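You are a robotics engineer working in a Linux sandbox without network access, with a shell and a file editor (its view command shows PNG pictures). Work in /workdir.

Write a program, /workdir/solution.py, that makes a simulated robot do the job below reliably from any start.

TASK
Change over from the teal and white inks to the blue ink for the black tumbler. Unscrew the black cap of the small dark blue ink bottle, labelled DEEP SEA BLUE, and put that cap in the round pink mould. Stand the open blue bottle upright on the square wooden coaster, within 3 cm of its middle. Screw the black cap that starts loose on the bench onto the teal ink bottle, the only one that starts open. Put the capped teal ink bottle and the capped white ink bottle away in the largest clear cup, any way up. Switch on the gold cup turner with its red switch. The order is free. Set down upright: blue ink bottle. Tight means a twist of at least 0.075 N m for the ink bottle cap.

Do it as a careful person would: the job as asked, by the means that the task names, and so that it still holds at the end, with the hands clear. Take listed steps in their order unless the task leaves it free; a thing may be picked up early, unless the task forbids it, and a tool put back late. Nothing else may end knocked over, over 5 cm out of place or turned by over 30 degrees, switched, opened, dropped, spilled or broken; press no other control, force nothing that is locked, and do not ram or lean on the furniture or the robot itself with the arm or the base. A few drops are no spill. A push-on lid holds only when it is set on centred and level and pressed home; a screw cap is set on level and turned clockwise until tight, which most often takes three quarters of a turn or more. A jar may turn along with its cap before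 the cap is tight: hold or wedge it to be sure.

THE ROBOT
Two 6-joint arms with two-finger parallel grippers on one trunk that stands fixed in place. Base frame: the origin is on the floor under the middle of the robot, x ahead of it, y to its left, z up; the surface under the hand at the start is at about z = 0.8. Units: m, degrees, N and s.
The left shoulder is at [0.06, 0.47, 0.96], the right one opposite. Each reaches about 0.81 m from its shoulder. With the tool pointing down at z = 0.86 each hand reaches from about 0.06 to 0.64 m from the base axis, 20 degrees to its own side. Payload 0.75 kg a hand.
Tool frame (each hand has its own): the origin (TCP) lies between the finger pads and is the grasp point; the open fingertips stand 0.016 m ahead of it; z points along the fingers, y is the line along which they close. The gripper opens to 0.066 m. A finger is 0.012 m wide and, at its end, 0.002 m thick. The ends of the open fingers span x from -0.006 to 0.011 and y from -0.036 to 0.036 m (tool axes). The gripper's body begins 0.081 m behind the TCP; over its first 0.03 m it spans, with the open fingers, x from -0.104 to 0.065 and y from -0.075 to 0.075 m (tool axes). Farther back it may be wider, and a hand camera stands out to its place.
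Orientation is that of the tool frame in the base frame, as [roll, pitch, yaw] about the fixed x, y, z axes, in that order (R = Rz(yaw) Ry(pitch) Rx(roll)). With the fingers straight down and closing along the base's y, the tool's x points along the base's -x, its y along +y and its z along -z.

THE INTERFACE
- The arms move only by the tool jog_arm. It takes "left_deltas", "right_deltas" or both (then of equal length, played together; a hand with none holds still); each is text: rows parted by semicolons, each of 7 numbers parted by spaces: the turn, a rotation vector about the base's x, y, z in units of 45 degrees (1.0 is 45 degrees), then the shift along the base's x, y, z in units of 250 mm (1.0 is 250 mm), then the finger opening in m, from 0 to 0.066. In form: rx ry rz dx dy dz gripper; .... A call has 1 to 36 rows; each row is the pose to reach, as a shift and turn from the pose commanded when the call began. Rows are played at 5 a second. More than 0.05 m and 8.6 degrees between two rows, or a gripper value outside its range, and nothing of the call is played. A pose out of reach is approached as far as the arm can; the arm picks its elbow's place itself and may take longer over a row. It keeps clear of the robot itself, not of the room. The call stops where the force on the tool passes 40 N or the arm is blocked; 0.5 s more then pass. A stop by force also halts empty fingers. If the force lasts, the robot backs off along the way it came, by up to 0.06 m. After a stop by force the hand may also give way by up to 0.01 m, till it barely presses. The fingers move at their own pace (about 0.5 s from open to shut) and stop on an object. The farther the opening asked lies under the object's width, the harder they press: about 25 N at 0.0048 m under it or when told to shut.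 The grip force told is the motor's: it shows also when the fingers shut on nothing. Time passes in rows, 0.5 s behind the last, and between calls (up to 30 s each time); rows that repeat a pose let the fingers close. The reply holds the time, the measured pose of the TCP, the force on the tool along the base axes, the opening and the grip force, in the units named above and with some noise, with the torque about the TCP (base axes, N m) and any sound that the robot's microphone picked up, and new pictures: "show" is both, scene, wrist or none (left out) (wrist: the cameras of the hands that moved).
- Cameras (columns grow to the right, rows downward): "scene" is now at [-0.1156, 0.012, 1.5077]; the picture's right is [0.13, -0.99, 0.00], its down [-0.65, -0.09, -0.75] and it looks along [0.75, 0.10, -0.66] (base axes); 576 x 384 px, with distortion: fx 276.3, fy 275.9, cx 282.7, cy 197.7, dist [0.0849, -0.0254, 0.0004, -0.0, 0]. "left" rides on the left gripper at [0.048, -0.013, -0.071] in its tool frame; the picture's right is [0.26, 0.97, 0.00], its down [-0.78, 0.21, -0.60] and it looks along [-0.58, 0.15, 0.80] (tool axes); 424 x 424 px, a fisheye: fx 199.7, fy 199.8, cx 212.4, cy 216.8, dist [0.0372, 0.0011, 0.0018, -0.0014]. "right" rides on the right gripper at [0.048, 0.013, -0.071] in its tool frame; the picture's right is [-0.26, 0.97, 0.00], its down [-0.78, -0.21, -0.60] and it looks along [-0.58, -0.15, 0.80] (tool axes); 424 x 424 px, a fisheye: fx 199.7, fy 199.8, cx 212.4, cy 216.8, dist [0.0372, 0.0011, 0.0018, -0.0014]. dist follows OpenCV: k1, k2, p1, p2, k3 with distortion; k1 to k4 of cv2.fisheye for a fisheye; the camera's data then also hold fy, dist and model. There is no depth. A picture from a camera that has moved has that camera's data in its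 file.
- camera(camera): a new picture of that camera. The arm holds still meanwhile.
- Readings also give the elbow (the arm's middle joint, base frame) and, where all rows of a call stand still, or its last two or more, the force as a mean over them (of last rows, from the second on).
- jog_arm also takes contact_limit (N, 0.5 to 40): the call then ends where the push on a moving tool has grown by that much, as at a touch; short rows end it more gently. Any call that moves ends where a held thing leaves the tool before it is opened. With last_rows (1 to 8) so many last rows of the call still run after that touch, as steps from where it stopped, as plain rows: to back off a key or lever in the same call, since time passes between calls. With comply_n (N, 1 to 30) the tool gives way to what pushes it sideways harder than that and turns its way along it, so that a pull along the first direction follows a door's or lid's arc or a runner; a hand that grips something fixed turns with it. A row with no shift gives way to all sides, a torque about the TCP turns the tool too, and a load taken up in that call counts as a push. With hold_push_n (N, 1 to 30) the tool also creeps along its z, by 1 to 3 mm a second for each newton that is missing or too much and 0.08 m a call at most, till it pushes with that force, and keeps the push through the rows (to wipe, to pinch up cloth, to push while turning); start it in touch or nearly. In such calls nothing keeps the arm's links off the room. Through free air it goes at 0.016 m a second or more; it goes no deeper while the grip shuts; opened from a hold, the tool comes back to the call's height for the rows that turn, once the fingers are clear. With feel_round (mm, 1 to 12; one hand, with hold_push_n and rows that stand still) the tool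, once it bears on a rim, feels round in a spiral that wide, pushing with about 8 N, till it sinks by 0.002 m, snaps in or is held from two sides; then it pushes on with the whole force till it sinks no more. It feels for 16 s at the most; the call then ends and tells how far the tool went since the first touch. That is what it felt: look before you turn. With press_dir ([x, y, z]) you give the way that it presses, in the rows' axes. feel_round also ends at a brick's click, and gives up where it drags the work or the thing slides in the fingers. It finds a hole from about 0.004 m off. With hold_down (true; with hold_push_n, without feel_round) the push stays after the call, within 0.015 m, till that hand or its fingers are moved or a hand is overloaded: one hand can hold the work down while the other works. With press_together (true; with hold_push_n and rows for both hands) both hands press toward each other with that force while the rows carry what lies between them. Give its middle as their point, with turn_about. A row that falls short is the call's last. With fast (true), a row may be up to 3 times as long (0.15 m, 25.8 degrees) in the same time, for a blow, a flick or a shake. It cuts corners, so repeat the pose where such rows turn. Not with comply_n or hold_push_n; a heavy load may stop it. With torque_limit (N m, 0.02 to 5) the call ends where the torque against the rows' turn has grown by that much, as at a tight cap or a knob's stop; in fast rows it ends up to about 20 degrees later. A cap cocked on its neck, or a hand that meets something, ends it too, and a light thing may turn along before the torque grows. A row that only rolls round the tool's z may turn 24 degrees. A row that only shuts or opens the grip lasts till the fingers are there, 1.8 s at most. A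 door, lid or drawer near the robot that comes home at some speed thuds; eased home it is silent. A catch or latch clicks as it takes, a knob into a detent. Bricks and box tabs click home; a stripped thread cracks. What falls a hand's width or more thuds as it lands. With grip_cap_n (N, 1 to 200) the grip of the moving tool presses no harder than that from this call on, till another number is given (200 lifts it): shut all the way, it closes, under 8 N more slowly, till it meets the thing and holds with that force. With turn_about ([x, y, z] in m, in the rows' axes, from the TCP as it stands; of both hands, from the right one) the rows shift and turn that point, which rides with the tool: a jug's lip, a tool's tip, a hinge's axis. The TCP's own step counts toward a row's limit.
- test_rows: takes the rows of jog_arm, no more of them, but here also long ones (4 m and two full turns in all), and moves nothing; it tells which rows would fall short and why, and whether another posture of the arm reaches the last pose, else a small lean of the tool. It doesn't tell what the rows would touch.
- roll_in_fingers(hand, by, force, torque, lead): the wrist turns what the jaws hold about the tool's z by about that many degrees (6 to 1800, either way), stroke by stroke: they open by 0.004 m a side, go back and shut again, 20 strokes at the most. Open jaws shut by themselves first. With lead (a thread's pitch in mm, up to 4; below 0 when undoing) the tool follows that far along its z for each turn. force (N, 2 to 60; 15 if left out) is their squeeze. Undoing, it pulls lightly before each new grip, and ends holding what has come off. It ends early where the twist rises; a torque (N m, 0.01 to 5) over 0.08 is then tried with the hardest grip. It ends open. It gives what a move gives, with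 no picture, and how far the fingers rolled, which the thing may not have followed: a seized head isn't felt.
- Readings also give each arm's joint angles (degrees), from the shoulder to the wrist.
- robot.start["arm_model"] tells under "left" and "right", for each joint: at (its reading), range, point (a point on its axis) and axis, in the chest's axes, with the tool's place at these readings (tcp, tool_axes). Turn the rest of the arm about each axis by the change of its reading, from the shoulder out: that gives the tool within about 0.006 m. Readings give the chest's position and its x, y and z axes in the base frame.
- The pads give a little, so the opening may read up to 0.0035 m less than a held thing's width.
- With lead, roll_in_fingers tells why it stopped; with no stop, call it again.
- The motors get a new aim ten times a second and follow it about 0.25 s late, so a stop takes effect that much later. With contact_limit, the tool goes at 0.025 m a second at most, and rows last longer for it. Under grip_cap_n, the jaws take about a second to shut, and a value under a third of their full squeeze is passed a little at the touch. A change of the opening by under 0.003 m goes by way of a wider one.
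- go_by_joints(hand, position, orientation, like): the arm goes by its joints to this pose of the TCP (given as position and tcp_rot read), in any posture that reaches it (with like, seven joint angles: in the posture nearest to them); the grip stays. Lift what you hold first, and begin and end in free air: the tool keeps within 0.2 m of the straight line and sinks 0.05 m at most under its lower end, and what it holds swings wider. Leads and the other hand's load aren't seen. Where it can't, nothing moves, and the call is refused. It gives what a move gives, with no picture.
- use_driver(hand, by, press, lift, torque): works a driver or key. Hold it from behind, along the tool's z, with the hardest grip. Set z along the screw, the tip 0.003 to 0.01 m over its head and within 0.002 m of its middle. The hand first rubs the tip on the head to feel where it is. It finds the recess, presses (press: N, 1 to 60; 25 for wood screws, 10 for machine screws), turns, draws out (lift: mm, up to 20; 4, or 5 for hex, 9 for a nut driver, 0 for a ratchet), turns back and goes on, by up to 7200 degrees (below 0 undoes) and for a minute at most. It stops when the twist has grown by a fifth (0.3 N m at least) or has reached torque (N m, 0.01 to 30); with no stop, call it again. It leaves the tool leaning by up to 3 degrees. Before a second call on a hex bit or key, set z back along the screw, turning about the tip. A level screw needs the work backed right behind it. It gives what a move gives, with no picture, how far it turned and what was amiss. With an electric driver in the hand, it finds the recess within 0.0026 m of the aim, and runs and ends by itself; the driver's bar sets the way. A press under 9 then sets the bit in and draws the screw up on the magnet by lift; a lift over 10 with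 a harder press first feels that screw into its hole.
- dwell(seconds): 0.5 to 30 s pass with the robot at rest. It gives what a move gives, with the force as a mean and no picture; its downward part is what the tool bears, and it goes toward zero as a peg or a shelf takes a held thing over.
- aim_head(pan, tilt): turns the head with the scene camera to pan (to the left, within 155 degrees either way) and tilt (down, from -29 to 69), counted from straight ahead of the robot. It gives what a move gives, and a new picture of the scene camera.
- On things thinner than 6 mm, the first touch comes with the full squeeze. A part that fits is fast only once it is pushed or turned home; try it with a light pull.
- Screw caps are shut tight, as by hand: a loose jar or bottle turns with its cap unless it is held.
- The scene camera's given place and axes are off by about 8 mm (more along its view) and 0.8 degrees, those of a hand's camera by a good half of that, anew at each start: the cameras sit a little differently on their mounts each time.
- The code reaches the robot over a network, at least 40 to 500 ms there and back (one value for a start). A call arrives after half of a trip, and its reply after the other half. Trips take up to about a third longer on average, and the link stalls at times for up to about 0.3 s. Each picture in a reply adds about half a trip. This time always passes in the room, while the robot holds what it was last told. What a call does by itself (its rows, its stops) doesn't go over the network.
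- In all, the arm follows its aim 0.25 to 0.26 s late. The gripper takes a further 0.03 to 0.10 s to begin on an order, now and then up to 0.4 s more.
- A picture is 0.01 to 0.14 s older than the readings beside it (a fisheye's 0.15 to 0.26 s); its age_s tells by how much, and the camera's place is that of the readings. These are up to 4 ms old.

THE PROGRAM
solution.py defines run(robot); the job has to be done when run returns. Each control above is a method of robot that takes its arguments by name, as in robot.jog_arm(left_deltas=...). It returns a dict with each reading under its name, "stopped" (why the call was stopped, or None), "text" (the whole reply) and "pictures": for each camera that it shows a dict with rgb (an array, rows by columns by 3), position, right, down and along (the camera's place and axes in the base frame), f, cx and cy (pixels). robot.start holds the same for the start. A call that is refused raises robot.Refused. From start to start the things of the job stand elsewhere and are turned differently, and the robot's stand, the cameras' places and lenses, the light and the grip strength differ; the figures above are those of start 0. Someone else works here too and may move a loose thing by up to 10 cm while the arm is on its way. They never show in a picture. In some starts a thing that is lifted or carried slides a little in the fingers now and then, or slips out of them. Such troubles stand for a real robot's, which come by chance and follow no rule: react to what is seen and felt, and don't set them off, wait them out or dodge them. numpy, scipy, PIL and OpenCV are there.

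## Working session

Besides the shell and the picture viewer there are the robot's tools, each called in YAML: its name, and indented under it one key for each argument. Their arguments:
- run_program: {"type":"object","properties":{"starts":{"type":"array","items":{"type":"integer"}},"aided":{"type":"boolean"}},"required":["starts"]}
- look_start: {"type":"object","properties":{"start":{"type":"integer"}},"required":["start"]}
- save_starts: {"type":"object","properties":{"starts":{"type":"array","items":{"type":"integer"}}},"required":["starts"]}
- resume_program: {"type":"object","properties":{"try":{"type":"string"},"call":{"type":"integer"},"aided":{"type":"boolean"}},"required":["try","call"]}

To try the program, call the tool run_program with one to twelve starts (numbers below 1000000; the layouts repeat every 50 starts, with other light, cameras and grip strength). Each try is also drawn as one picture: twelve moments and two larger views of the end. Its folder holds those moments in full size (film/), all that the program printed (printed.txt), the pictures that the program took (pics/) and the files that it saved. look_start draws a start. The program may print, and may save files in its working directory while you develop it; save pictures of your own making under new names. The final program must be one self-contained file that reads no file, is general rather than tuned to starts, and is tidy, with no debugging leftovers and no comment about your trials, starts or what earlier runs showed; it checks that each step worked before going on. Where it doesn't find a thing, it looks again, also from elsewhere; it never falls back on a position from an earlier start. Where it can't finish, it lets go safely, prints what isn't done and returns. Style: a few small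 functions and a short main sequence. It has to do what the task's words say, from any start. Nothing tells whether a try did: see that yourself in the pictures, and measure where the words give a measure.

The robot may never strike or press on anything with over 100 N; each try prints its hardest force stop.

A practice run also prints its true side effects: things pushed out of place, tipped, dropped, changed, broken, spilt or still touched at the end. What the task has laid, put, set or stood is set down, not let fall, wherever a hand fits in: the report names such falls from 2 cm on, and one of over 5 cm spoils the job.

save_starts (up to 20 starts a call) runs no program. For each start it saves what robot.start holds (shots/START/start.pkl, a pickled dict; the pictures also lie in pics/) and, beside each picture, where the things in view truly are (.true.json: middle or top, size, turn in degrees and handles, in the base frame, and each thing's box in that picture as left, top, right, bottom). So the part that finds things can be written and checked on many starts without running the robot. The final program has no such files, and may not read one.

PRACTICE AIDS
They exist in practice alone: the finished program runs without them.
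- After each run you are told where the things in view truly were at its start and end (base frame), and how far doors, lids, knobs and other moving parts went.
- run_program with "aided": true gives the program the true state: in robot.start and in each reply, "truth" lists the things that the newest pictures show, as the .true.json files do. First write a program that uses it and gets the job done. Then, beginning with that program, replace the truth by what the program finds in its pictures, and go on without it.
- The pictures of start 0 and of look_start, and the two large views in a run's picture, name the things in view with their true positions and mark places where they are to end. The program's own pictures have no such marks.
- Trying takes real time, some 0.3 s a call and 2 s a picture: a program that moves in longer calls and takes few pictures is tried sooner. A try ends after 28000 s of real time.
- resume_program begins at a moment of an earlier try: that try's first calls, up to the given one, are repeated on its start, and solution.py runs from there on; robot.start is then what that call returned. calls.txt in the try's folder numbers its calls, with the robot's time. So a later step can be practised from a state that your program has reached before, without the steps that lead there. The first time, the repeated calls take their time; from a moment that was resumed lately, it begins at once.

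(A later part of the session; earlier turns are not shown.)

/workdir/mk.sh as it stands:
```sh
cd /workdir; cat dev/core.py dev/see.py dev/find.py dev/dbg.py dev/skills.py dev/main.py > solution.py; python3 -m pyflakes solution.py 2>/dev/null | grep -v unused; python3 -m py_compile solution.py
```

```bash
cd /workdir; cat dev/see.py dev/find.py
```

```text
class View:
    """A picture with its camera."""

    def __init__(self, picture):
        self.rgb = picture['rgb'].astype(np.float32)
        self.grey = self.rgb.mean(2)
        self.position = np.array(picture['position'])
        self.axes = Rot.from_matrix(np.transpose([picture['right'], picture['down'], picture['along']])).as_matrix()
        self.focus = np.array([picture['f'], picture.get('fy', picture['f'])])
        self.middle = np.array([picture['cx'], picture['cy']])
        self.dist = np.array(picture['dist'], float)

    def project(self, points):
        local = (points - self.position) @ self.axes
        radius = norm(local[..., :2]) + 1e-12
        if len(self.dist) == 4:
            t, terms = np.arctan2(radius, local[..., 2]), self.dist[::-1]
        else:
            t, terms = np.minimum(radius / np.maximum(local[..., 2], 1e-6), 1.6), self.dist[[4, 1, 0]]
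        return local[..., :2] * (t * np.polyval([*terms, 1], t * t) / radius)[..., None] * self.focus + self.middle


def slide(views, p, pixels, axes=LEVEL):
    """Where p gets to along these axes (rows) when its images move by so many pixels."""
    def images(points):
        return np.hstack([view.project(points) for view in views])

    goal = images(p) + np.ravel(pixels)
    for _ in range(5):
        p = p + np.linalg.lstsq((images(p + 1e-4 * axes) - images(p)).T / 1e-4, goal - images(p), rcond=None)[0] @ axes
    return p


def sample(image, uv):
    uv = uv.astype(np.float32)
    return cv2.remap(image, uv[..., 0], uv[..., 1], cv2.INTER_CUBIC)


def lathe(*rings, shown=(-1, 1)):
    """A convex part from rings (height, radius), and the heights between which its outline shows."""
    a = np.linspace(0, 2 * np.pi, 32, endpoint=False)
    return np.vstack([np.c_[r * np.cos(a), r * np.sin(a), np.full(32, z)] for z, r in rings]), shown


def cap_shape(z):
    return [lathe((z, 0.0105), (z + 0.013, 0.0105), (z + 0.016, 0.007)),
            lathe((z + 0.016, 0.0056), (z + 0.033, 0.0051), (z + 0.034, 0.0047))]


def finger_shape(opening):
    corners = np.array([[9.6, -0.2, 16], [0.2, -0.2, 16], [9.6, 0.7, 16], [0.2, 0.7, 16],
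                        [18, 3.3, -20], [-12, 3.3, -20], [18, 15.3, -20], [-11, 16.6, -20]]) / 1000
    return [((corners + [0, opening / 2, 0]) * [1, side, 1], (-0.008, 1)) for side in (1, -1)]


BODY = [lathe((0.005, 0.0129), (0.026, 0.0129), shown=(-1, 0.025))]
CUP, CUP_WALL = ([lathe((0, 0.033), (0.09, 0.041), shown=(-1, top))] for top in (1, 0.085))
CAP_FOOT, CAP_WIDTH, BODY_WIDTH = 0.056, 0.021, 0.028

# The black part that a thing is known by, whether its body is dark (1) or white (-1), which of the LOOKS it has
# from afar, and the TCP's height and the width with which it is gripped.
Kind = namedtuple('Kind', 'mark dark look height width')
CAP = Kind(cap_shape(0), 0, 0, 0.0185, CAP_WIDTH)
WHITE = Kind(cap_shape(CAP_FOOT), -1, 1, CAP_FOOT + CAP.height, CAP_WIDTH)
DARK = WHITE._replace(dark=1)
OPEN = Kind([lathe((0.0695, 0.0028), (0.086, 0.0015))], 1, 2, 0.045, BODY_WIDTH)


def outline(view, shape, p, R, spacing=1.5):
    """Points along a shape's silhouette, in its own frame, with their outward normals in the picture."""
    flat = [view.project(p + corners @ R.T).astype(np.float32) for corners, _ in shape]
    hulls = [cv2.convexHull(uv, returnPoints=False)[:, 0] for uv in flat]
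    points, normals = [], []
    for i, (corners, (low, high)) in enumerate(shape):
        ring = np.r_[hulls[i], hulls[i][0]]
        sides = np.diff(flat[i][ring], axis=0)
        lengths = norm(sides) + 1e-9
        at = np.interp(np.arange(0, lengths.sum(), spacing), np.r_[0, lengths.cumsum()], np.arange(len(ring)))
        k = np.minimum(at.astype(int), len(ring) - 2)
        P = corners[ring[k]] + (at - k)[:, None] * (corners[ring[k + 1]] - corners[ring[k]])
        keep = (P[:, 2] >= low) & (P[:, 2] <= high)
        for j in set(range(len(shape))) - {i}:
            other = flat[j][hulls[j]]
            keep &= [cv2.pointPolygonTest(other, uv, True) < -0.5 for uv in view.project(p + P @ R.T).tolist()]
        points.append(P[keep])
        normals.append((sides[k, ::-1] * [1, -1] / lengths[k, None])[keep])
    return np.vstack(points), np.vstack(normals)


def edges(view, uv, normals, reach):
    """How far along each normal the picture goes from dark to bright (px), and how clearly (0 to 1)."""
    t = np.arange(-reach - 1.5, reach + 1.6, 0.5)
    grey = sample(view.grey, uv[:, None] + normals[:, None] * t[:, None])
    rise, t = (grey[:, 4:] - grey[:, :-4]) / (grey.max(1, keepdims=True) + 30), t[2:-2]
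    k = 1 + np.argmax((rise * np.exp(-0.5 * (t / reach) ** 2))[:, 1:-1], axis=1)
    a, b, c = (rise[np.arange(len(k)), k + i] for i in (-1, 0, 1))
    return t[k] - 0.2 + 0.25 * np.clip((c - a) / np.maximum(2 * b - a - c, 1e-6), -2, 2), np.clip(b / 0.25, 0, 1)


def fit(views, shape, p, R=np.eye(3), shift=0.02, tilt=(4, 4, 0.01), reaches=(5, 4, 3, 2, 2)):
    """Moves a dark shape onto its silhouette. Gives its place, its axes and the share of its outline that shows.

    shift (m) and tilt (degrees) tell how unsure the given pose is, along and about its own axes."""
    firm = 0.7 / np.r_[np.broadcast_to(shift, 3), np.broadcast_to(tilt, 3)]
    x = np.zeros(6)

    def pose(y):
        return p + R @ y[:3], R @ turn(y[3:])

    for reach in reaches:
        found = []
        for view in views:
            P, normals = outline(view, shape, *pose(x))
            if len(P) < 8:
                return p, R, 0.0
            uv = np.array([view.project(q + P @ Q.T) for q, Q in map(pose, x + 1e-5 * np.eye(7, 6, -1))])
            found.append(np.c_[((uv[1:] - uv[0]) * normals).sum(2).T / 1e-5, np.transpose(edges(view, uv[0], normals, reach))])
        found = np.vstack(found)
        J, gap, clear, step = found[:, :6], found[:, 6], found[:, 7], np.zeros(6)
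        for scale in np.array([1, 0.6, 0.4, 0.25]) * reach:
            weighted = J.T * (clear / (1 + ((gap - J @ step) / scale) ** 2)) ** 2
            step = np.linalg.solve(weighted @ J + np.diag(firm ** 2), weighted @ gap - firm ** 2 * x)
        x = x + step
    return *pose(x), float(np.mean(clear * (np.abs(gap - J @ step) < 1)))


def match(view, shape, p, R=np.eye(3), span=16, contrast=0.3):
    """Slides a shape's outline over the picture. Gives the best shift in pixels and how well it matches there."""
    P, normals = outline(view, shape, p, R, spacing=2)
    if len(P) < 8:
        return np.zeros(2), 0.0
    shifts = np.mgrid[-span:span + 1, -span:span + 1].reshape(2, -1).T
    uv = view.project(p + P @ R.T) + shifts[:, None]
    inside, outside = sample(view.grey, uv - 1.5 * normals), sample(view.grey, uv + 1.5 * normals)
    steps = np.clip((outside - inside) / (outside + 30) / contrast, -0.5, 1)
    scores = np.nansum(steps, 1) / np.maximum(np.isfinite(steps).sum(1), 0.7 * len(P))
    return shifts[scores.argmax()], scores.max()



def cap_rings(z):
    return [(z, 0.0105, 0.85), (z + 0.013, 0.0105, 0.85), (z + 0.016, 0.0056, 0.85), (z + 0.034, 0.005, 0.85)]


# A cap, a capped and an open bottle from afar, as rings: height, radius, how much darker than the bench.
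LOOKS = [cap_rings(0),
         [(0, 0.0138, 0.35), (0.043, 0.0138, 0.3), (0.055, 0.008, 0.4), *cap_rings(0.056)],
         [(0, 0.0138, 0.45), (0.043, 0.0138, 0.45), (0.055, 0.008, 0.25), (0.069, 0.007, 0.25), (0.07, 0.003, 0.7), (0.086, 0.0015, 0.7)]]


def level_grid(step, middle=(0.39, 0, BENCH), half=(0.18, 0.5)):
    xs, ys = (m + step * np.arange(-round(h / step), round(h / step) + 1) for m, h in zip(middle, np.broadcast_to(half, 2)))
    return np.stack([*np.meshgrid(xs, ys, indexing='ij'), np.full((len(xs), len(ys)), middle[2])], -1)


def paint(view, rings, p):
    """How a thing at p would darken the 41 by 41 pixels round the point 0.04 above its foot."""
    canvas, rings = np.zeros((164, 164), np.float32), np.array(rings)
    for z in np.arange(0, rings[-1, 0], 0.002):
        radius, dark = (np.interp(z, rings[:, 0], rings[:, i]) for i in (1, 2))
        uv = view.project(p + lathe((z, radius))[0]) - view.project(p + UP * 0.04)
        cv2.fillConvexPoly(canvas, np.rint(uv * 4 + 81.5).astype(np.int32), dark)
    return cv2.GaussianBlur(cv2.resize(canvas, (41, 41), interpolation=cv2.INTER_AREA), None, 0.7)


def small_things(view):
    """The small dark things on the bench. For each: its fit and its foot as any of the LOOKS, and how dark its body is."""
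    around = cv2.morphologyEx(cv2.GaussianBlur(view.grey, None, 1), cv2.MORPH_CLOSE, np.ones((19, 19)))
    cells = level_grid(0.002, (0.39, 0, BENCH + 0.04), (0.19, 0.42)).reshape(-1, 3)
    u, v = np.clip(np.rint(view.project(cells)).astype(int), 34, np.array(around.shape[::-1]) - 35).T
    open_bench = cv2.erode(around, np.ones((13, 13))) > 0.55 * np.median(around[v, u])
    dark = (1 - view.grey / (around + 1)) * open_bench * (np.ptp(view.rgb, axis=2) < 0.22 * around)
    things = []
    for _ in range(12):
        k = cv2.GaussianBlur(dark, None, 2)[v, u].argmax()
        patch, guesses = dark[v[k] - 34:v[k] + 35, u[k] - 34:u[k] + 35], []
        for rings in LOOKS:
            image = paint(view, rings, cells[k] - UP * 0.04)
            covers = cv2.dilate(image, np.ones((3, 3)))[6:-6, 6:-6][::-1, ::-1] > 0.2
            gain = np.where(covers, 2 * cv2.matchTemplate(patch, image, cv2.TM_CCORR) - (image ** 2).sum(), -99)
            row, column = np.unravel_index(gain.argmax(), gain.shape)
            foot = slide([view], cells[k], [column - 14, row - 14]) - UP * 0.04
            guesses.append((gain.max(), foot, patch[row:row + 41, column:column + 41], image))
        _, _, under, image = guesses[1]
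        body = np.percentile(under[(image > 0.15) & (cv2.dilate(image, np.ones((3, 3))) < 0.45)], [20, 90]) @ [-0.5, 1]
        gain, foot, under, image = max(guesses, key=lambda guess: guess[0])
        under[cv2.dilate(image, np.ones((5, 5))) > 0.15] = 0
        if gain > 4 and foot[0] < 0.55:
            things.append(([guess[0] for guess in guesses], [guess[1] for guess in guesses], body))
    return things


def search(view, shape, cells, step, contrast=0.3):
    """The place among these cells, so far apart, at which a shape's outline matches best, and how well."""
    middle = shape[0][0].mean(0)

    def near(p, reach):
        span = int(norm(view.project(p + middle + reach * LEVEL) - view.project(p + middle)).max()) + 2
        pixels, score = match(view, shape, p, span=span, contrast=contrast)
        return slide([view], p + middle, pixels) - middle, score
    rough = sorted((near(p, 0.6 * step) for p in cells.reshape(-1, 3)), key=lambda found: -found[1])
    return max((near(p, 0.003) for p, _ in rough[:3]), key=lambda found: found[1])


def balanced(view):
    """The picture's colours as shares of the bench's."""
    rgb = sample(view.rgb, view.project(level_grid(0.01))).reshape(-1, 3)
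    return view.rgb / np.median(rgb[rgb.mean(1) > 0.6 * np.percentile(rgb, 90)], 0)


def find_cup(view, cells, step, shape=CUP):
    """The large clear cup is a little darker than the bench, so what is dark or coloured is left out."""
    rgb, faint = balanced(view), copy.copy(view)
    faint.grey = np.where((rgb.mean(2) > 0.45) & (np.ptp(rgb, axis=2) < 0.22), cv2.GaussianBlur(view.grey, None, 0.6), np.nan)
    return search(faint, shape, cells, step, 0.06)


def find_colour(view, tint, size, grid):
    """The middle of a coloured patch of this size in a level grid, and how much of the patch shows."""
    rgb = sample(balanced(view), view.project(grid))
    patch = tint(*np.moveaxis(rgb / (rgb.max(-1, keepdims=True) + 0.01), -1, 0)) & (rgb.max(-1) > 0.25)
    patch, n = cv2.medianBlur(patch.astype(np.float32), 3), size / norm(grid[0, 1] - grid[0, 0])
    score = cv2.GaussianBlur(patch, None, 0.3 * n) - cv2.GaussianBlur(patch, None, 0.7 * n)
    peak = grid[np.unravel_index(score.argmax(), score.shape)]
    points = grid[(patch > 0) & (norm(grid - peak) < 0.75 * size)]
    if len(points) > 8:
        peak = np.r_[cv2.minAreaRect(points[:, :2].astype(np.float32))[0], peak[2]]
    return peak, score.max() / 0.55


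def pink(r, g, b):
    return np.minimum(r, b) - g > 0.07


def wood(r, g, b):
    return (r - b > 0.25) & (g - b > 0.1) & (g > 0.6)


def red(r, g, b):
    return (g < 0.58) & (b < 0.58) & (g - b < 0.2) & (r > 0.9)
```

```bash
cd /workdir; cat dev/skills.py
```

```text
HOVER, CARRY, FAR = BENCH + 0.13, BENCH + 0.19, 0.55
PADS = np.array([0.0025, 0, 0])
FINGER_BULK = [(0.016, (-0.006, 0.011), (0, 0.003)), (-0.005, (-0.007, 0.014), (0, 0.009)), (-0.02, (-0.009, 0.018), (0, 0.014)),
               (-0.045, (-0.015, 0.035), (0, 0.026)), (-0.07, (-0.02, 0.04, 0.07), (-0.01, 0.03))]


def at(p, z):
    return np.array([p[0], p[1], z])


def apart(p, q):
    return norm((p - q)[..., :2])


def park(arm):
    spot = arm.shoulder + [0.24, 0, 0.16]
    if norm(arm.p - spot) > 0.04:
        arm.lean = np.zeros(3)
        arm.swing(spot, arm.axes(spot, 0), [0, -20, 0, 90, 0, 109, 0])


def back_off(arm):
    arm.move(arm.p - arm.R[:, 2] * 0.09, within=0.02, pace=0.02)
    park(arm)


def roll_to(arm, roll):
    if abs(roll - arm.roll) > 4:
        arm.spin(roll - arm.roll)


def travel(arm, p, roll=None, tilt=0.0, within=0.004):
    """Rises first, goes across, and only then comes down to p."""
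    height = max(p[2], min(arm.p[2], CARRY))
    for spot in (at(arm.p, height), at(p, height), p):
        if norm(spot - arm.p) > 0.008 or spot is p:
            arm.move(spot, arm.axes(spot, arm.roll, max(tilt, arm.tilt_for(spot))), within if spot is p else 0.015, 2)
    if roll is not None:
        roll_to(arm, roll)


def see_fingers(views, p, R, opening, span, tilt):
    """Where a hand that is thought to be at p, R shows in these views."""
    shape, tips = finger_shape(opening), R[:, 2] * 0.012
    pixels = [match(view, shape, p, R, span)[0] for view in views]
    p = slide(views, p + tips, pixels, np.eye(3) if len(views) > 1 else views[0].axes.T[:2]) - tips
    return fit(views, shape, p, R, 0.01, tilt, (10, 8, 6, 4, 3, 2, 2))


def calibrate(arm):
    """Finds where the hand's camera truly sits, by the fingertips in its picture."""
    park(arm)
    p, _, score = see_fingers([arm.look()], arm.p, arm.R, WIDE, 26, 0.01)
    say('calib', arm.hand, mm((arm.p - p) @ arm.R), round(score, 2))
    need(score > 0.5, 'the fingertips were not seen')
    arm.mount = arm.mount + (arm.p - p) @ arm.R


def locate(arm, kind, p, roll, tilt, keep_out):
    """Finds an upright thing near p and measures it from two sides, and by it how the hand truly leans."""
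    shape = kind.mark + BODY * (kind.dark > 0)
    arm.grip(WIDE)
    for half in (0.05, 0.02):
        travel(arm, at(p, HOVER), roll - np.copysign(90, roll), tilt)
        views, cells = [arm.look()], level_grid(0.02, p, half).reshape(-1, 3)
        tag('locate', name=kn(kind), p=p)
        for q, _ in keep_out:
            cells = cells[apart(cells, p) <= apart(cells, q) + 0.01]
        p, score = search(views[0], shape, cells, 0.02)
        say('search', kn(kind), p, round(score, 2))
        need(score > 0.5, 'it was not seen', NotSeen)
        if apart(p, arm.p) < 0.015:
            break
    roll_to(arm, roll)
    views.append(arm.look())
    tag('locate2', name=kn(kind), p=p)
    p, R, _ = fit(views[:1], shape, p, shift=(0.02, 0.02, 0.002), tilt=(2, 2, 0.01))
    p, R, score = fit(views, shape, p, R, reaches=(10, 8, 6, 4, 3, 2, 2))
    marked, body = (max(match(view, part, p, R, 1)[1] for view in views) for part in (kind.mark, BODY))
    p = arm.p + R.T @ (p - arm.p)
    say('locate', p, 'seen lean', Rot.from_matrix(R).as_rotvec(degrees=True).round(1), 'score', round(score, 2), 'mark', round(marked, 2), 'body', round(body, 2), kn(kind), truth(kind, p))
    need(score > 0.5 and marked > 0.6 and kind.dark * (body - 0.58) >= 0 and abs(p[2] - BENCH) < 0.02, 'it was not seen', NotSeen)
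    arm.learn_lean(R)
    return at(p, arm.bench)


def track(arm, kind, p):
    """Follows a thing by its mark. A cap's size also tells the bench's height; a nozzle is too thin for that."""
    depth = 0.0001 if kind is OPEN else 0.002
    q, _, score = fit([arm.look()], kind.mark, p, shift=(0.005, 0.005, depth), tilt=0.01, reaches=(8, 6, 4, 3, 2, 2))
    say('  track drift', mm(q - p), 'off', mm(arm.p + arm.R @ PADS - q), round(score, 2))
    need(score > 0.35, 'it is no longer where it was seen')
    return q


def descend(arm, kind, p, heights, roll, tilt=0.0):
    """Comes down over a thing through these heights, following it in the hand's picture."""
    R = arm.axes(p, roll, tilt)
    for i, height in enumerate([*heights, heights[-1], heights[-1]]):
        if i < len(heights) or apart(arm.p + arm.R @ PADS, p) > 0.0015:
            arm.step(p + UP * height - R @ PADS, R, 0.01)
            p = track(arm, kind, p)
    return p


def crowding(points, others, margin):
    """How far these points come within a margin of the other things, given as (foot, radius)."""
    return sum(max(0, radius + margin - np.min(apart(points, q))) for q, radius in others)


def free_roll(arm, p, others, liked):
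    """The roll at which the fingers at p keep farthest from the other things."""
    hand = np.array([[x, side * (0.0185 + y), z] for side in (1, -1) for z, xs, ys in FINGER_BULK for x in xs for y in ys])
    hand = hand[p[2] - hand[:, 2] < BENCH + 0.1]
    return min(range(-160, 161, 10), key=lambda roll: crowding(p + hand @ arm.axes(p, roll).T, others, 0.02) + 1e-5 * abs(roll - liked))


def take(arm, kind, p, roll, tilt=0.0):
    """Grips a measured thing, and notes where its foot is in the hand and where it came from."""
    arm.grip(kind.width + 0.016)
    p = descend(arm, kind, p, kind.height + np.array([0.035, 0.012, 0.004, 0]), roll, tilt)
    arm.foot, arm.origin, arm.bench = (p - arm.p) @ arm.R * [1, 0, 1], (p, roll, tilt), p[2]
    arm.load, arm.gripped = kind, arm.grip(0)
    say('take', kn(kind), 'roll', roll, 'width', arm.width, 'foot', mm(arm.foot), 'force', arm.read('gripper_force'))
    show(arm, 'taken')
    need(abs(arm.width - kind.width + 0.002) < 0.004, 'it was not gripped well')


def check_grip(arm):
    need(abs(arm.width - arm.gripped) < 0.003, 'it slid in the fingers')


def touch_down(arm, p, roll, tilt=0.0):
    """Lowers the held thing until it is borne, which is about where its foot gets to p."""
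    R = arm.axes(p, roll, tilt)
    p = p - R @ arm.foot
    arm.step(p + UP * 0.012, R, 0.01, learn=False)
    for height in (-0.006, -0.012, -0.018):
        need(arm.holds, 'it slipped out of the fingers')
        arm.step(p + UP * height, R, 0.004, learn=False)
        say('  touch', mm(height), mm(arm.p - p))
        if arm.p[2] > p[2] + height + 0.003:
            return
    raise Trouble('it could not be set down')


def let_go(arm):
    arm.step(arm.p, arm.R, learn=False)
    arm.grip(arm.width + 0.013)
    arm.load = None
    arm.move(arm.p + UP * 0.035, within=0.01, tries=1, pace=0.01)
    travel(arm, at(arm.p, max(HOVER, arm.p[2])), within=0.02)


def put_back(arm):
    p, roll, tilt = arm.origin
    if norm(arm.p + arm.R @ arm.foot - p) > 0.01:
        travel(arm, at(p, CARRY), roll, tilt)
        if arm.width < arm.gripped - 0.005:
            arm.foot, arm.gripped = arm.foot + UP * 0.012, arm.width
        touch_down(arm, p, roll, tilt)
    let_go(arm)


def grip_place(kind):
    """How far from its foot a lying thing is gripped, and its radius there."""
    return (0.032, BODY_WIDTH / 2) if kind.dark else (0.007, CAP_WIDTH / 2)


def laid(kind, yaw):
    """The same thing lying with its top toward yaw. Its foot is now the point of the bench under the grip."""
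    (along, radius), R = grip_place(kind), Rot.from_euler('ZY', [yaw, 90], degrees=True)
    mark = [(R.apply(corners - UP * along) + UP * radius, (-1, 1)) for corners, _ in kind.mark]
    return kind._replace(mark=mark, height=0.018, width=2 * radius)


def take_lying(arm, kind, p):
    """Finds a thing that lies near p and grips it from above, with its top on the side of the camera."""
    roll = 0
    arm.grip(WIDE)
    for half in (0.05, 0, 0):
        travel(arm, at(p, HOVER), roll)
        view, cells = arm.look(), level_grid(0.05, at(p, arm.bench), half)
        tag('lying', p=p, name=kn(kind))
        _, yaw, p = max((score, yaw, p) for yaw in range(0, 360, 15) for p, score in [search(view, laid(kind, yaw).mark, cells, 0.05)])
        p, R, score = fit([view], laid(kind, yaw).mark, p, shift=(0.01, 0.01, 0.002), tilt=(0.01, 0.01, 10))
        yaw += np.degrees(angle(R, np.eye(3))[2])
        roll = np.clip((arm.heading(p) - yaw) % 360 - 180, -170, 170)
        say('lying', p, round(yaw), 'roll', round(roll), round(_, 2), round(score, 2))
        need(score > 0.6, 'it was not seen lying', NotSeen)
    roll_to(arm, roll)
    take(arm, laid(kind, yaw), p, roll, arm.tilt_for(p + UP * 0.02))
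    arm.load = kind


def stand_up(arm, spot):
    """Lays the held thing at this spot, grips it anew with the hand at a slant, and rolls it upright."""
    along, radius = grip_place(arm.load)
    travel(arm, at(arm.p, HOVER))
    travel(arm, at(spot, HOVER), 0)
    touch_down(arm, spot, 0)
    arm.step(arm.p, arm.R, learn=False)
    gripped, R = at(arm.p + arm.R @ arm.foot, spot[2] + radius), arm.axes(spot, 0, 45)
    arm.grip(2 * radius + 0.008)
    arm.move(arm.p + UP * 0.006, tries=1)
    arm.move(gripped - R @ [0.005, 0, 0.007], R, within=0.002, pace=0.01)
    arm.foot, arm.origin = (gripped + arm.axes(spot, 0, 90)[:, 2] * along - arm.p) @ arm.R * [1, 0, 1], (spot, 174, 45)
    arm.grip(0)
    show(arm, f'slanted {mm(gripped - R @ [0.005, 0, 0.007] - arm.p)}')
    check_grip(arm)
    travel(arm, at(spot, HOVER), 174, 45)
    touch_down(arm, spot, 174, 45)
    show(arm, 'stood up')
    let_go(arm)
    show(arm, 'left')


def stands(arm, kind, p):
    """Whether a thing that was just left at p shows there, upright."""
    q, score = search(arm.look(), kind.mark + BODY * (kind.dark > 0), level_grid(0.01, p, 0.01), 0.01)
    tag('stands', p=p)
    say('stands', mm(q - p), round(score, 2))
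    return score > 0.45


def hangs(arm):
    """Lifts a bottle's cap a little. If the bottle comes along, it stays the same in the hand's picture."""
    arm.step(arm.p, arm.R, learn=False)
    before = arm.look()
    tag('hangs0')
    u, v = np.rint(before.project(arm.p + arm.R @ (PADS + UP * 0.04))).astype(int)
    arm.move(arm.p + UP * 0.035, tries=1, pace=0.006)
    alike = cv2.matchTemplate(arm.look().grey[v - 20:v + 20, u - 20:u + 20], before.grey[v - 16:v + 16, u - 16:u + 16], cv2.TM_CCOEFF_NORMED).max()
    tag('hangs')
    say('hangs', round(alike, 2))
    show(arm, 'lifted')
    return alike > 0.85


def uncap(arm, p):
    """Stands the held bottle at p and turns its loosened cap off, pressing so that the bottle stays."""
    for push in (5, 7, 9, 11):
        roll_to(arm, 165)
        touch_down(arm, p, 165)
        show(arm, 'stood')
        arm.step(arm.p - UP * 0.003, arm.R, 0.004, push=push, learn=False)
        show(arm, 'pressed')
        arm.spin(-330)
        show(arm, 'unscrewed')
        if not hangs(arm):
            arm.load, arm.foot = CAP, arm.foot - UP * CAP_FOOT
            arm.move(arm.p + UP * 0.02, tries=1, pace=0.01)
            return
    raise Trouble('the cap did not come off')


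def screw_on(arm, p, roll):
    """Sets the held cap on the open bottle at p and turns it till the bottle hangs from it."""
    R = arm.axes(p, roll)
    seat = p + UP * CAP_FOOT - R @ arm.foot
    check_grip(arm)
    arm.step(seat + UP * 0.036, R, 0.005)
    for height in (0.022, 0.019, 0.017):
        arm.step(seat + UP * height, R, 0.004)
        say('  near', mm(arm.p - seat))
        if apart(arm.p, seat) < 0.001:
            break
    for height, push, most in ((0.007, 0, 0.0115), (0.002, 7, 0.009)):
        arm.step(seat + UP * height, R, 0.004, push, learn=False)
        show(arm, f'pushed {mm(arm.p - seat)}')
        need(arm.p[2] - seat[2] < most, 'the cap caught on the neck')
    arm.spin(320, -0.003)
    show(arm, f'spun {mm(arm.p + arm.R @ arm.foot - p)}')
    askew = arm.p[2] - seat[2] > 0.006
    need(hangs(arm), 'the thread did not take')
    arm.load, arm.foot = DARK, arm.foot + UP * CAP_FOOT
    if askew:
        uncap(arm, p)
        raise Trouble('the cap sat askew')
    arm.origin = p, 0, 0


def hand_over(turner, holder):
    """Takes the bottle that hangs in the turner's fingers by its body, with the other hand held level."""
    side = np.sign(turner.shoulder[1])
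    body = turner.p + turner.R @ turner.foot + UP * 0.025
    want = holder.axes(body, 0, 90)
    ahead, offset, twist = want[:, 2], np.zeros(3), np.eye(3)
    holder.grip(0)
    holder.swing(body - ahead * 0.1, want, [abs(holder.heading(body)), 0, 0, 130, 0, -40, 0])
    for opening, gap, span, rolls in ((0, 0.065, 75, (120, 65)), (WIDE, 0.05, 8, (65, 120))):
        holder.opening = opening
        holder.move(body - ahead * gap - offset, twist.T @ want, tries=2)
        views = []
        for roll in rolls:
            roll_to(turner, -roll * side)
            views.append(turner.look())
            tag('hold', opening=opening)
        p, R, score = see_fingers(views, holder.p + offset, twist @ holder.R, opening, span, (6, 1, 6))
        offset, twist = p - holder.p, R @ holder.R.T
        say('holder seen', mm(offset @ want), (np.degrees(angle(R, holder.R)) @ want).round(1), round(score, 2))
        need(score > 0.4, 'the other hand was not seen')
    check_grip(turner)
    holder.move(body + ahead * 0.004 - offset, twist.T @ want, within=0.0015, pace=0.015)
    holder.grip(0)
    show(turner, f'held {holder.width}')
    tag('held')
    need(abs(holder.width - BODY_WIDTH + 0.003) < 0.004, 'the bottle was not gripped well by its body')


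@contextmanager
def steadied(turner, holder):
    """Brings the held bottle up between the arms, where the other hand holds it for a while."""
    side = np.sign(turner.shoulder[1])
    travel(turner, np.array([0.42, 0.12 * side, 1.045]), -120 * side)
    check_grip(turner)
    pose = turner.p, turner.R
    try:
        hand_over(turner, holder)
        yield
    finally:
        if holder.holds and turner.width < CAP_WIDTH - 0.003:
            turner.grip(0.045)
            turner.move(*pose, within=0.0015)
            turner.grip(0)
        holder.grip(WIDE)
        back_off(holder)


def above(arm, p, height, roll, finder):
    """Goes over a thing near p by the hand's camera, and gives its place."""
    for _ in range(4):
        travel(arm, at(p - arm.axes(p, roll)[:, 0] * 0.035, height), roll)
        check_grip(arm)
        view = arm.look()
        tag('above', p=p)
        p, score = finder(view, p)
        say('above', p, round(score, 2))
        need(score > 0.68, 'the place for it was not seen')
        if apart(p, view.position) < 0.035:
            return p
    raise Trouble('the place for it could not be reached')


def track_cup(arm, cup):
    seen, score = find_cup(arm.look(), level_grid(0.01, cup, 0.01), 0.01)
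    tag('cup', p=cup)
    say('  cup', mm(seen - cup), round(score, 2))
    need(score > 0.45, 'the cup is no longer where it was seen')
    return seen


def into_cup(arm, cup, roll):
    """Stands the held bottle in the cup, by the wall that lies on the narrow side of the hand."""
    cup = above(arm, cup, CARRY, roll, lambda view, p: find_cup(view, level_grid(0.03, p, 0.12), 0.03))
    side = -arm.axes(cup, roll)[:, 0]
    for height, out in ((0.105, 0.015), (0.07, 0.019), (0.035, 0.019)):
        R = arm.axes(cup, roll, arm.tilt_for(cup + side * out + UP * (height + arm.foot[2])))
        arm.step(cup + side * out + UP * height - R @ arm.foot, R, 0.015)
        cup = track_cup(arm, cup)
    foot = cup + side * 0.017 + UP * 0.002
    touch_down(arm, foot, roll, arm.tilt_for(foot + UP * 0.09))
    show(arm, 'in cup')
    let_go(arm)
    show(arm, 'let go')
    track_cup(arm, cup)


def rock(arm, p):
    """Presses the far end of the red rocker near p, the one marked ON, with the shut fingertips."""
    arm.grip(WIDE)
    for height in (0.07, 0.03, 0.015):
        tilt = max(25, arm.tilt_for(p + UP * 0.02, spare=0.02))
        R = arm.axes(p, 170, tilt)
        travel(arm, p + UP * height - R[:, 2] * 0.016, 170, tilt)
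        p, score = find_colour(arm.look(), red, 0.02, level_grid(0.0005, p, 0.06))
        tag('switch', p=p)
        say('switch', p, round(score, 2), tilt)
        need(score > 0.4, 'the switch was not seen')
    arm.grip(0)
    arm.link.now['heard'] = ''
    for out in (0.012, 0.015, 0.009):
        tip = p + [out, 0, 0] - R[:, 2] * 0.016
        arm.move(tip + UP * 0.012, R, tries=2, pace=0.01)
        arm.step(tip - UP * 0.003, R, 0.005, push=5, learn=False)
        say('  press', mm(arm.p - tip))
        arm.step(tip + UP * 0.015, R, 0.01, learn=False)
        if 'click' in arm.link.now['heard']:
            return
    raise Trouble('the switch did not click')
```

```bash
cd /workdir; cat dev/main.py dev/dbg.py dev/t_drop.py
```

```text
FLAT = {'mould': (pink, 0.1, 0.81), 'coaster': (wood, 0.11, 0.812)}
RADII = {'mould': 0.05, 'coaster': 0.05, 'cup': 0.042}


class Job:
    """The job's steps, and what is known of the bench."""

    def __init__(self, robot):
        self.link = Link(robot)
        self.left, self.right = self.arms = Arm(self.link, 'left'), Arm(self.link, 'right')
        self.dropped, self.unmoved, self.loose_cap = None, [], []

    def clear_hands(self):
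        for arm in self.arms:
            if arm.holds:
                put_back(arm)
            if arm.load:
                self.dropped, arm.load = (arm.load, arm.p), None
            if arm.p[2] < CARRY:
                travel(arm, at(arm.p, CARRY), within=0.03)
            park(arm)

    def survey(self, pan):
        self.clear_hands()
        view = self.view = View(self.link.call('aim_head', pan=pan, tilt=52)['pictures']['scene'])
        tag('survey')
        self.place = {name: find_colour(view, tint, size, level_grid(0.004, (0.39, 0, z)))[0] for name, (tint, size, z) in FLAT.items()}
        cells = level_grid(0.04)
        self.place['cup'] = find_cup(view, cells[self.left.span(cells) < 0.61], 0.04, CUP_WALL)[0]
        self.things, self.keep_out = small_things(view), [(p, RADII[name]) for name, p in self.place.items()]

    def likely(self, kind):
        """The places on the open bench where such a thing may stand, the likeliest first."""
        look, dark = kind.look, kind.dark * (kind is not OPEN)
        ranked = sorted(self.things, key=lambda thing: -thing[0][look] / max(*thing[0], 15) - dark * np.clip(thing[2], 0.15, 0.45) / 2)
        feet = [feet[look] for _, feet, _ in ranked]
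        return [p for p in feet if not crowding(p, self.keep_out, -0.005)]

    def others(self, p):
        """The feet and radii of the things that were seen, save the one at p."""
        return self.keep_out + [(feet[np.argmax(fits)], 0.014) for fits, feet, _ in self.things if apart(feet, p).min() > 0.015]

    def relay(self, arm, kind, p, others):
        """Brings a thing to a free spot where this arm's hand can stand upright over it."""
        near = arm if arm.span(p) < 0.59 else min(self.arms, key=lambda arm: arm.span(p))
        tilt = near.tilt_for(p + UP * (kind.height + 0.015))
        seed, p = p, locate(near, kind, p, 0, tilt, self.keep_out)
        others = [(q + p - seed, radius) for q, radius in others]
        take(near, kind, p, 0, tilt)
        spots = [q for q in level_grid(0.01, (0.37, 0, p[2]), (0.13, 0.3)).reshape(-1, 3) if arm.span(q) < FAR - 0.025 and near.span(q) < 0.57]
        spot = min(spots, key=lambda q: norm(q - p) + 10 * crowding(q, others, 0.055))
        clear = not crowding(np.linspace(p, spot, 30), others, 0.025)
        say('relay', near.hand, tilt, p, spot, clear)
        travel(near, at(spot, near.p[2] + (0.015 if clear else 0.11)), tilt=tilt)
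        touch_down(near, spot, 0, tilt)
        let_go(near)
        show(near, 'relayed')
        if near is not arm:
            park(near)
        return spot, others

    def seek(self, arm, kind, liked, gripped=True):
        """Finds a thing with the hand's camera. Gives its foot and a roll that is free for gripping it."""
        for p in self.likely(kind)[:2]:
            others = self.unmoved = self.others(p)
            with suppress(NotSeen):
                for _ in range(2):
                    if arm.span(p) > FAR:
                        p, others = self.relay(arm, kind, p, others)
                    roll = free_roll(arm, p + UP * kind.height, others, liked) if gripped else liked
                    p = locate(arm, kind, p, roll, 0, self.keep_out)
                    if arm.span(p) < FAR + 0.015:
                        return p, roll
            say('seek failed', kn(kind), p)
        raise Trouble('it was not found')

    def recover(self):
        """Looks for a thing that slipped out of the fingers, and stands it up again if it lies."""
        kind, lost_at = self.dropped
        unmoved = [(q, radius) for q, radius in self.unmoved if radius < 0.05]
        strays = [feet[0] for _, feet, _ in self.things if not crowding(feet[0], unmoved, 0.012)]
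        say('strays', np.round(strays, 3).tolist())
        for p in sorted(strays, key=lambda p: apart(p, lost_at))[:3] + [at(lost_at, BENCH)]:
            arm = min(self.arms, key=lambda arm: arm.span(p))
            with suppress(NotSeen):
                self.clear_hands()
                take_lying(arm, kind, p)
                spots = [q for q in level_grid(0.02, (0.37, 0, arm.bench), (0.1, 0.4)).reshape(-1, 3) if 0.36 < arm.span(q) < 0.52]
                spot = min(spots, key=lambda q: apart(q, p) + 10 * crowding(np.linspace(q, q + 0.3 * (arm.shoulder - q), 9), self.unmoved, 0.08))
                say('spot', spot)
                stand_up(arm, spot)
                self.dropped = None
                return

    def hold(self, arm, kind, liked):
        if not arm.holds:
            take(arm, kind, *self.seek(arm, kind, liked))

    def over(self, arm, name, roll):
        """Brings the held thing down to just over the middle of the coaster or mould, and gives that middle."""
        tint, size, z = FLAT[name]

        def finder(view, p):
            return find_colour(view, tint, size, level_grid(0.003, p, 0.2))
        p = above(arm, at(self.place[name], z), BENCH + 0.17, roll, finder)
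        travel(arm, p + UP * (0.03 + arm.foot[2]))
        seen, score = finder(arm.look(), p)
        tag('over', p=p)
        say('  over', mm(seen - p), round(score, 2))
        need(score > 0.4 and apart(seen, p) < 0.02, f'the {name} is no longer where it was seen')
        return p

    def put_white_in_cup(self):
        self.hold(self.left, WHITE, 90)
        into_cup(self.left, self.place['cup'], 90)

    def loosen_blue_cap(self):
        arm = self.right
        self.hold(arm, DARK, 130)
        with steadied(arm, self.left):
            arm.spin(-50, rate=10)
            arm.spin(-220, 0.002)
            show(arm, 'loosened')
            need(abs(arm.read('moment')[2]) < 0.15, 'the fingers only slid round the cap')

    def open_blue_on_coaster(self):
        arm = self.right
        self.loose_cap = [(p, 0.04) for p in self.likely(CAP)[:1]]
        self.hold(arm, DARK, 130)
        coaster = self.over(arm, 'coaster', 165)
        uncap(arm, coaster)
        if not stands(arm, OPEN, coaster):
            print('not done: the open blue bottle is not seen upright on the middle of the coaster')
            say('NOT STANDING!')

    def put_blue_cap_in_mould(self):
        arm = self.right
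        self.keep_out += self.loose_cap
        self.hold(arm, CAP, 0)
        roll = np.clip(arm.roll, -160, 160)
        mould = at(self.over(arm, 'mould', roll), BENCH + 0.003)
        touch_down(arm, mould, roll)
        let_go(arm)
        show(arm, 'cap in mould')
        need(stands(arm, CAP, mould), 'the cap is not seen in the mould')

    def put_cap_on_teal(self):
        arm = self.left
        p, _ = self.seek(arm, OPEN, -160, gripped=False)
        p = descend(arm, OPEN, p, [0.135], -160)
        arm.grip(0.04)
        lean, drift = arm.lean, descend(arm, OPEN, p, (0.11, 0.092), -160) - p
        self.things.append(([0, 0, 1], [p] * 3, 0))
        self.hold(arm, CAP, -160)
        travel(arm, at(arm.p, HOVER))
        arm.lean = lean
        travel(arm, p + UP * 0.145, -160)
        p = descend(arm, OPEN, p, [0.135], -160) + drift
        screw_on(arm, p, -160)

    def tighten_teal_cap(self):
        arm = self.left
        self.hold(arm, DARK, -130)
        with steadied(arm, self.right):
            stopped = arm.spin(270, rate=8, torque_limit=0.13)['stopped']
            show(arm, 'tight')
            need('torque' in (stopped or '') and arm.width > CAP_WIDTH - 0.003, 'the cap did not get tight')

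    def put_teal_in_cup(self):
        self.hold(self.left, DARK, -90)
        into_cup(self.left, self.place['cup'], -90)

    def switch_on(self):
        p, score = find_colour(self.view, red, 0.02, level_grid(0.002, (0.67, 0.2, 0.945), (0.1, 0.25)))
        say('switch', p, round(score, 2))
        need(score > 0.4, 'the switch was not seen')
        try:
            rock(self.left, p)
        finally:
            back_off(self.left)

    def attempt(self, step):
        """Tries a step, and after a trouble frees the hands and looks again from another angle."""
        for pan in (0, 15, -15, 5, -5):
            try:
                say('=====', step.__name__)
                if pan or not any(arm.holds for arm in self.arms):
                    self.survey(pan)
                if self.dropped:
                    self.recover()
                    self.survey(pan)
                step()
                self.dropped = None
                return True
            except Trouble as trouble:
                print(f'{step.__name__}: {trouble}')
                say('TROUBLE', trouble)
                for arm in self.arms:
                    show(arm, 'then')
                    tag('trouble')
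                self.link.call('camera', camera='scene')
                tag('trouble')
        return False


def run(robot):
    robot = Log(robot)
    job = Job(robot)
    try:
        for arm in job.arms:
            calibrate(arm)
        for steps in ([job.put_white_in_cup], [job.loosen_blue_cap, job.open_blue_on_coaster, job.put_blue_cap_in_mould],
                      [job.put_cap_on_teal, job.tighten_teal_cap, job.put_teal_in_cup], [job.switch_on]):
            while steps and job.attempt(steps[0]):
                steps.pop(0)
            for step in steps:
                print('not done:', step.__name__.replace('_', ' '))
                say('NOT DONE!', step.__name__)
            job.clear_hands()
            job.dropped = None
        job.survey(0)
    except Trouble as trouble:
        print('stopped:', trouble)
        say('GAVE UP!', trouble)
    finally:
        robot.dump()

import pickle, time
np.set_printoptions(precision=4,suppress=True,linewidth=200)
class Log:
    def __init__(s,robot):
        s.robot=robot; s.start=robot.start; s.Refused=robot.Refused; s.log=[('start',{},robot.start)]; s.out=open('debug.txt','w'); s.clock=0
        global LOG; LOG=s
    def __getattr__(s,name):
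        def f(**k):
            r=getattr(s.robot,name)(**k); s.log.append((name,k,r)); s.clock=r.get('clock',s.clock)
            if r.get('stopped'): say('STOP',name,r['stopped'])
            for key in r:
                if 'sound' in key or 'heard' in key: say('SOUND',key,r[key])
            return r
        return f
    def dump(s): pickle.dump(s.log,open('log.pkl','wb')); s.out.close()
def say(*a): print('[%d %.0fs]'%(len(LOG.log)-1,LOG.clock),*a,file=LOG.out,flush=True)
def tag(t,**k): LOG.log[-1][1].update(tag=t,**k)
def mm(v): return np.round(np.asarray(v)*1000,1)
def T(n,near=None):
    for nm,k,r in LOG.log[::-1]:
        c=[t for t in r.get('truth',[]) if t['name']==n and (near is None or near(np.array(t['centre'])))]
        if c: return c[0]
NAMES={'dark':'blue ink bottle','white':'white ink bottle','open':'teal ink bottle','cap':'ink bottle cap'}
def kn(k): return ['cap','white' if k.dark<0 else 'dark','open'][k.look]
def truth(name,p):
    t=T(NAMES[kn(name)],lambda c:norm((c-p)[:2])<.04)
    return t and ('true',mm(np.array(t['centre'])-p)[:2].tolist())
def show(arm,label):
    LOG.camera(camera=arm.hand); tr=LOG.log[-1][2].get('truth',[]); near=lambda t:norm((np.array(t['centre'])-arm.p)[:2])
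    bs=sorted([t for t in tr if t['name'].endswith('ink bottle')],key=near); cs=sorted([t for t in tr if t['name']=='ink bottle cap'],key=near)
    out=''
    if bs and near(bs[0])<.05: b=bs[0]; out+=f" {b['name'][:5]} {b['centre']} tilt {b['tilt']} yaw {b['yaw']:.0f}"
    else: b=None
    if cs and near(cs[0])<.05:
        c=cs[0]; out+=f" cap {mm(np.array(c['centre'])-b['centre']).astype(int).tolist() if b else c['centre']} tilt {c['tilt']}"+(f" rel {(c['yaw']-b['yaw'])%360:.0f}" if b else '')
    for t in tr:
        if t['name'] in('large mixing cup','wooden coaster','coaster mould') and near(t)<.05: out+=f" in {t['name'].split()[-1]} {t['centre']}"
    say(label,'| tcp',arm.p.round(3),'roll %.0f'%arm.roll,'w',arm.width,'Fz',arm.read('ft_force')[2],'Mz',arm.read('moment')[2],'|'+out)


def run(robot):
    robot = Log(robot); job = Job(robot)
    rng = np.random.default_rng(int(abs(robot.start['left_position'][0]) * 1e5))
    try:
        for arm in job.arms: calibrate(arm)
        for arm, kind, liked in ((job.left, CAP, -160), (job.right, DARK, 130), (job.left, WHITE, 90)):
            first = [1]
            def step():
                job.hold(arm, kind, liked)
                if first:
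                    first.pop(); travel(arm, arm.p + [rng.uniform(0, .05), rng.uniform(-.03, .03), rng.uniform(.08, .16)], rng.uniform(-150, 150))
                    arm.move(arm.p, arm.axes(arm.p, arm.roll, rng.uniform(5, 25)))
                    arm.grip(.04); arm.grip(0); raise Trouble('test drop')
                say('RETAKEN!', kn(kind)); put_back(arm)
            job.attempt(step); job.dropped = None
        job.survey(0)
    except Trouble as trouble:
        say('GAVE UP!', trouble)
    finally:
        robot.dump()
```

```bash
cd /workdir; sh mk.sh; cat dev/t_drop.py >> solution.py; cat tools/sum.sh; cat tools/pics.py; ls runs | tail -12
```

```text
for d in /workdir/runs/$1_*; do echo "## $(basename $d) $(tail -1 $d/debug.txt | cut -d']' -f1)]"; grep -E "TROUBLE|seek|relay |holds still|SOUND [a-z]* [^c]|STOP [a-z_]* stopped.*(force|block)|!" $d/debug.txt | cut -c1-${2:-130}; grep -E "hangs|STOP.*torque" $d/debug.txt | sed -E 's/.*hangs/h/; s/.*in row ([0-9]+).*/row \1/' | tr '\n' ' '; echo; done
# usage: pics.py run tag[,tag] [cols] [scale] -> view/a.png
from lab import *
ims=[]
for run in sys.argv[1].split(','):
  for i,n,k,r,link,arms in replay(run):
    if r.get('pictures') and (k.get('tag') in sys.argv[2].split(',') or str(i) in sys.argv[2].split(',')):
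        for c,p in r['pictures'].items(): ims.append(label(bgr(View(p)),f"{run[9:]} {i} {k.get('tag','')}"))
mont(ims,'/workdir/view/a.png',int(sys.argv[3]) if len(sys.argv)>3 else 4,float(sys.argv[4]) if len(sys.argv)>4 else .8)
024_start14
024_start15
024_start2
024_start6
025_start14
025_start16
025_start17
025_start18
025_start19
025_start2
025_start20
025_start21
```

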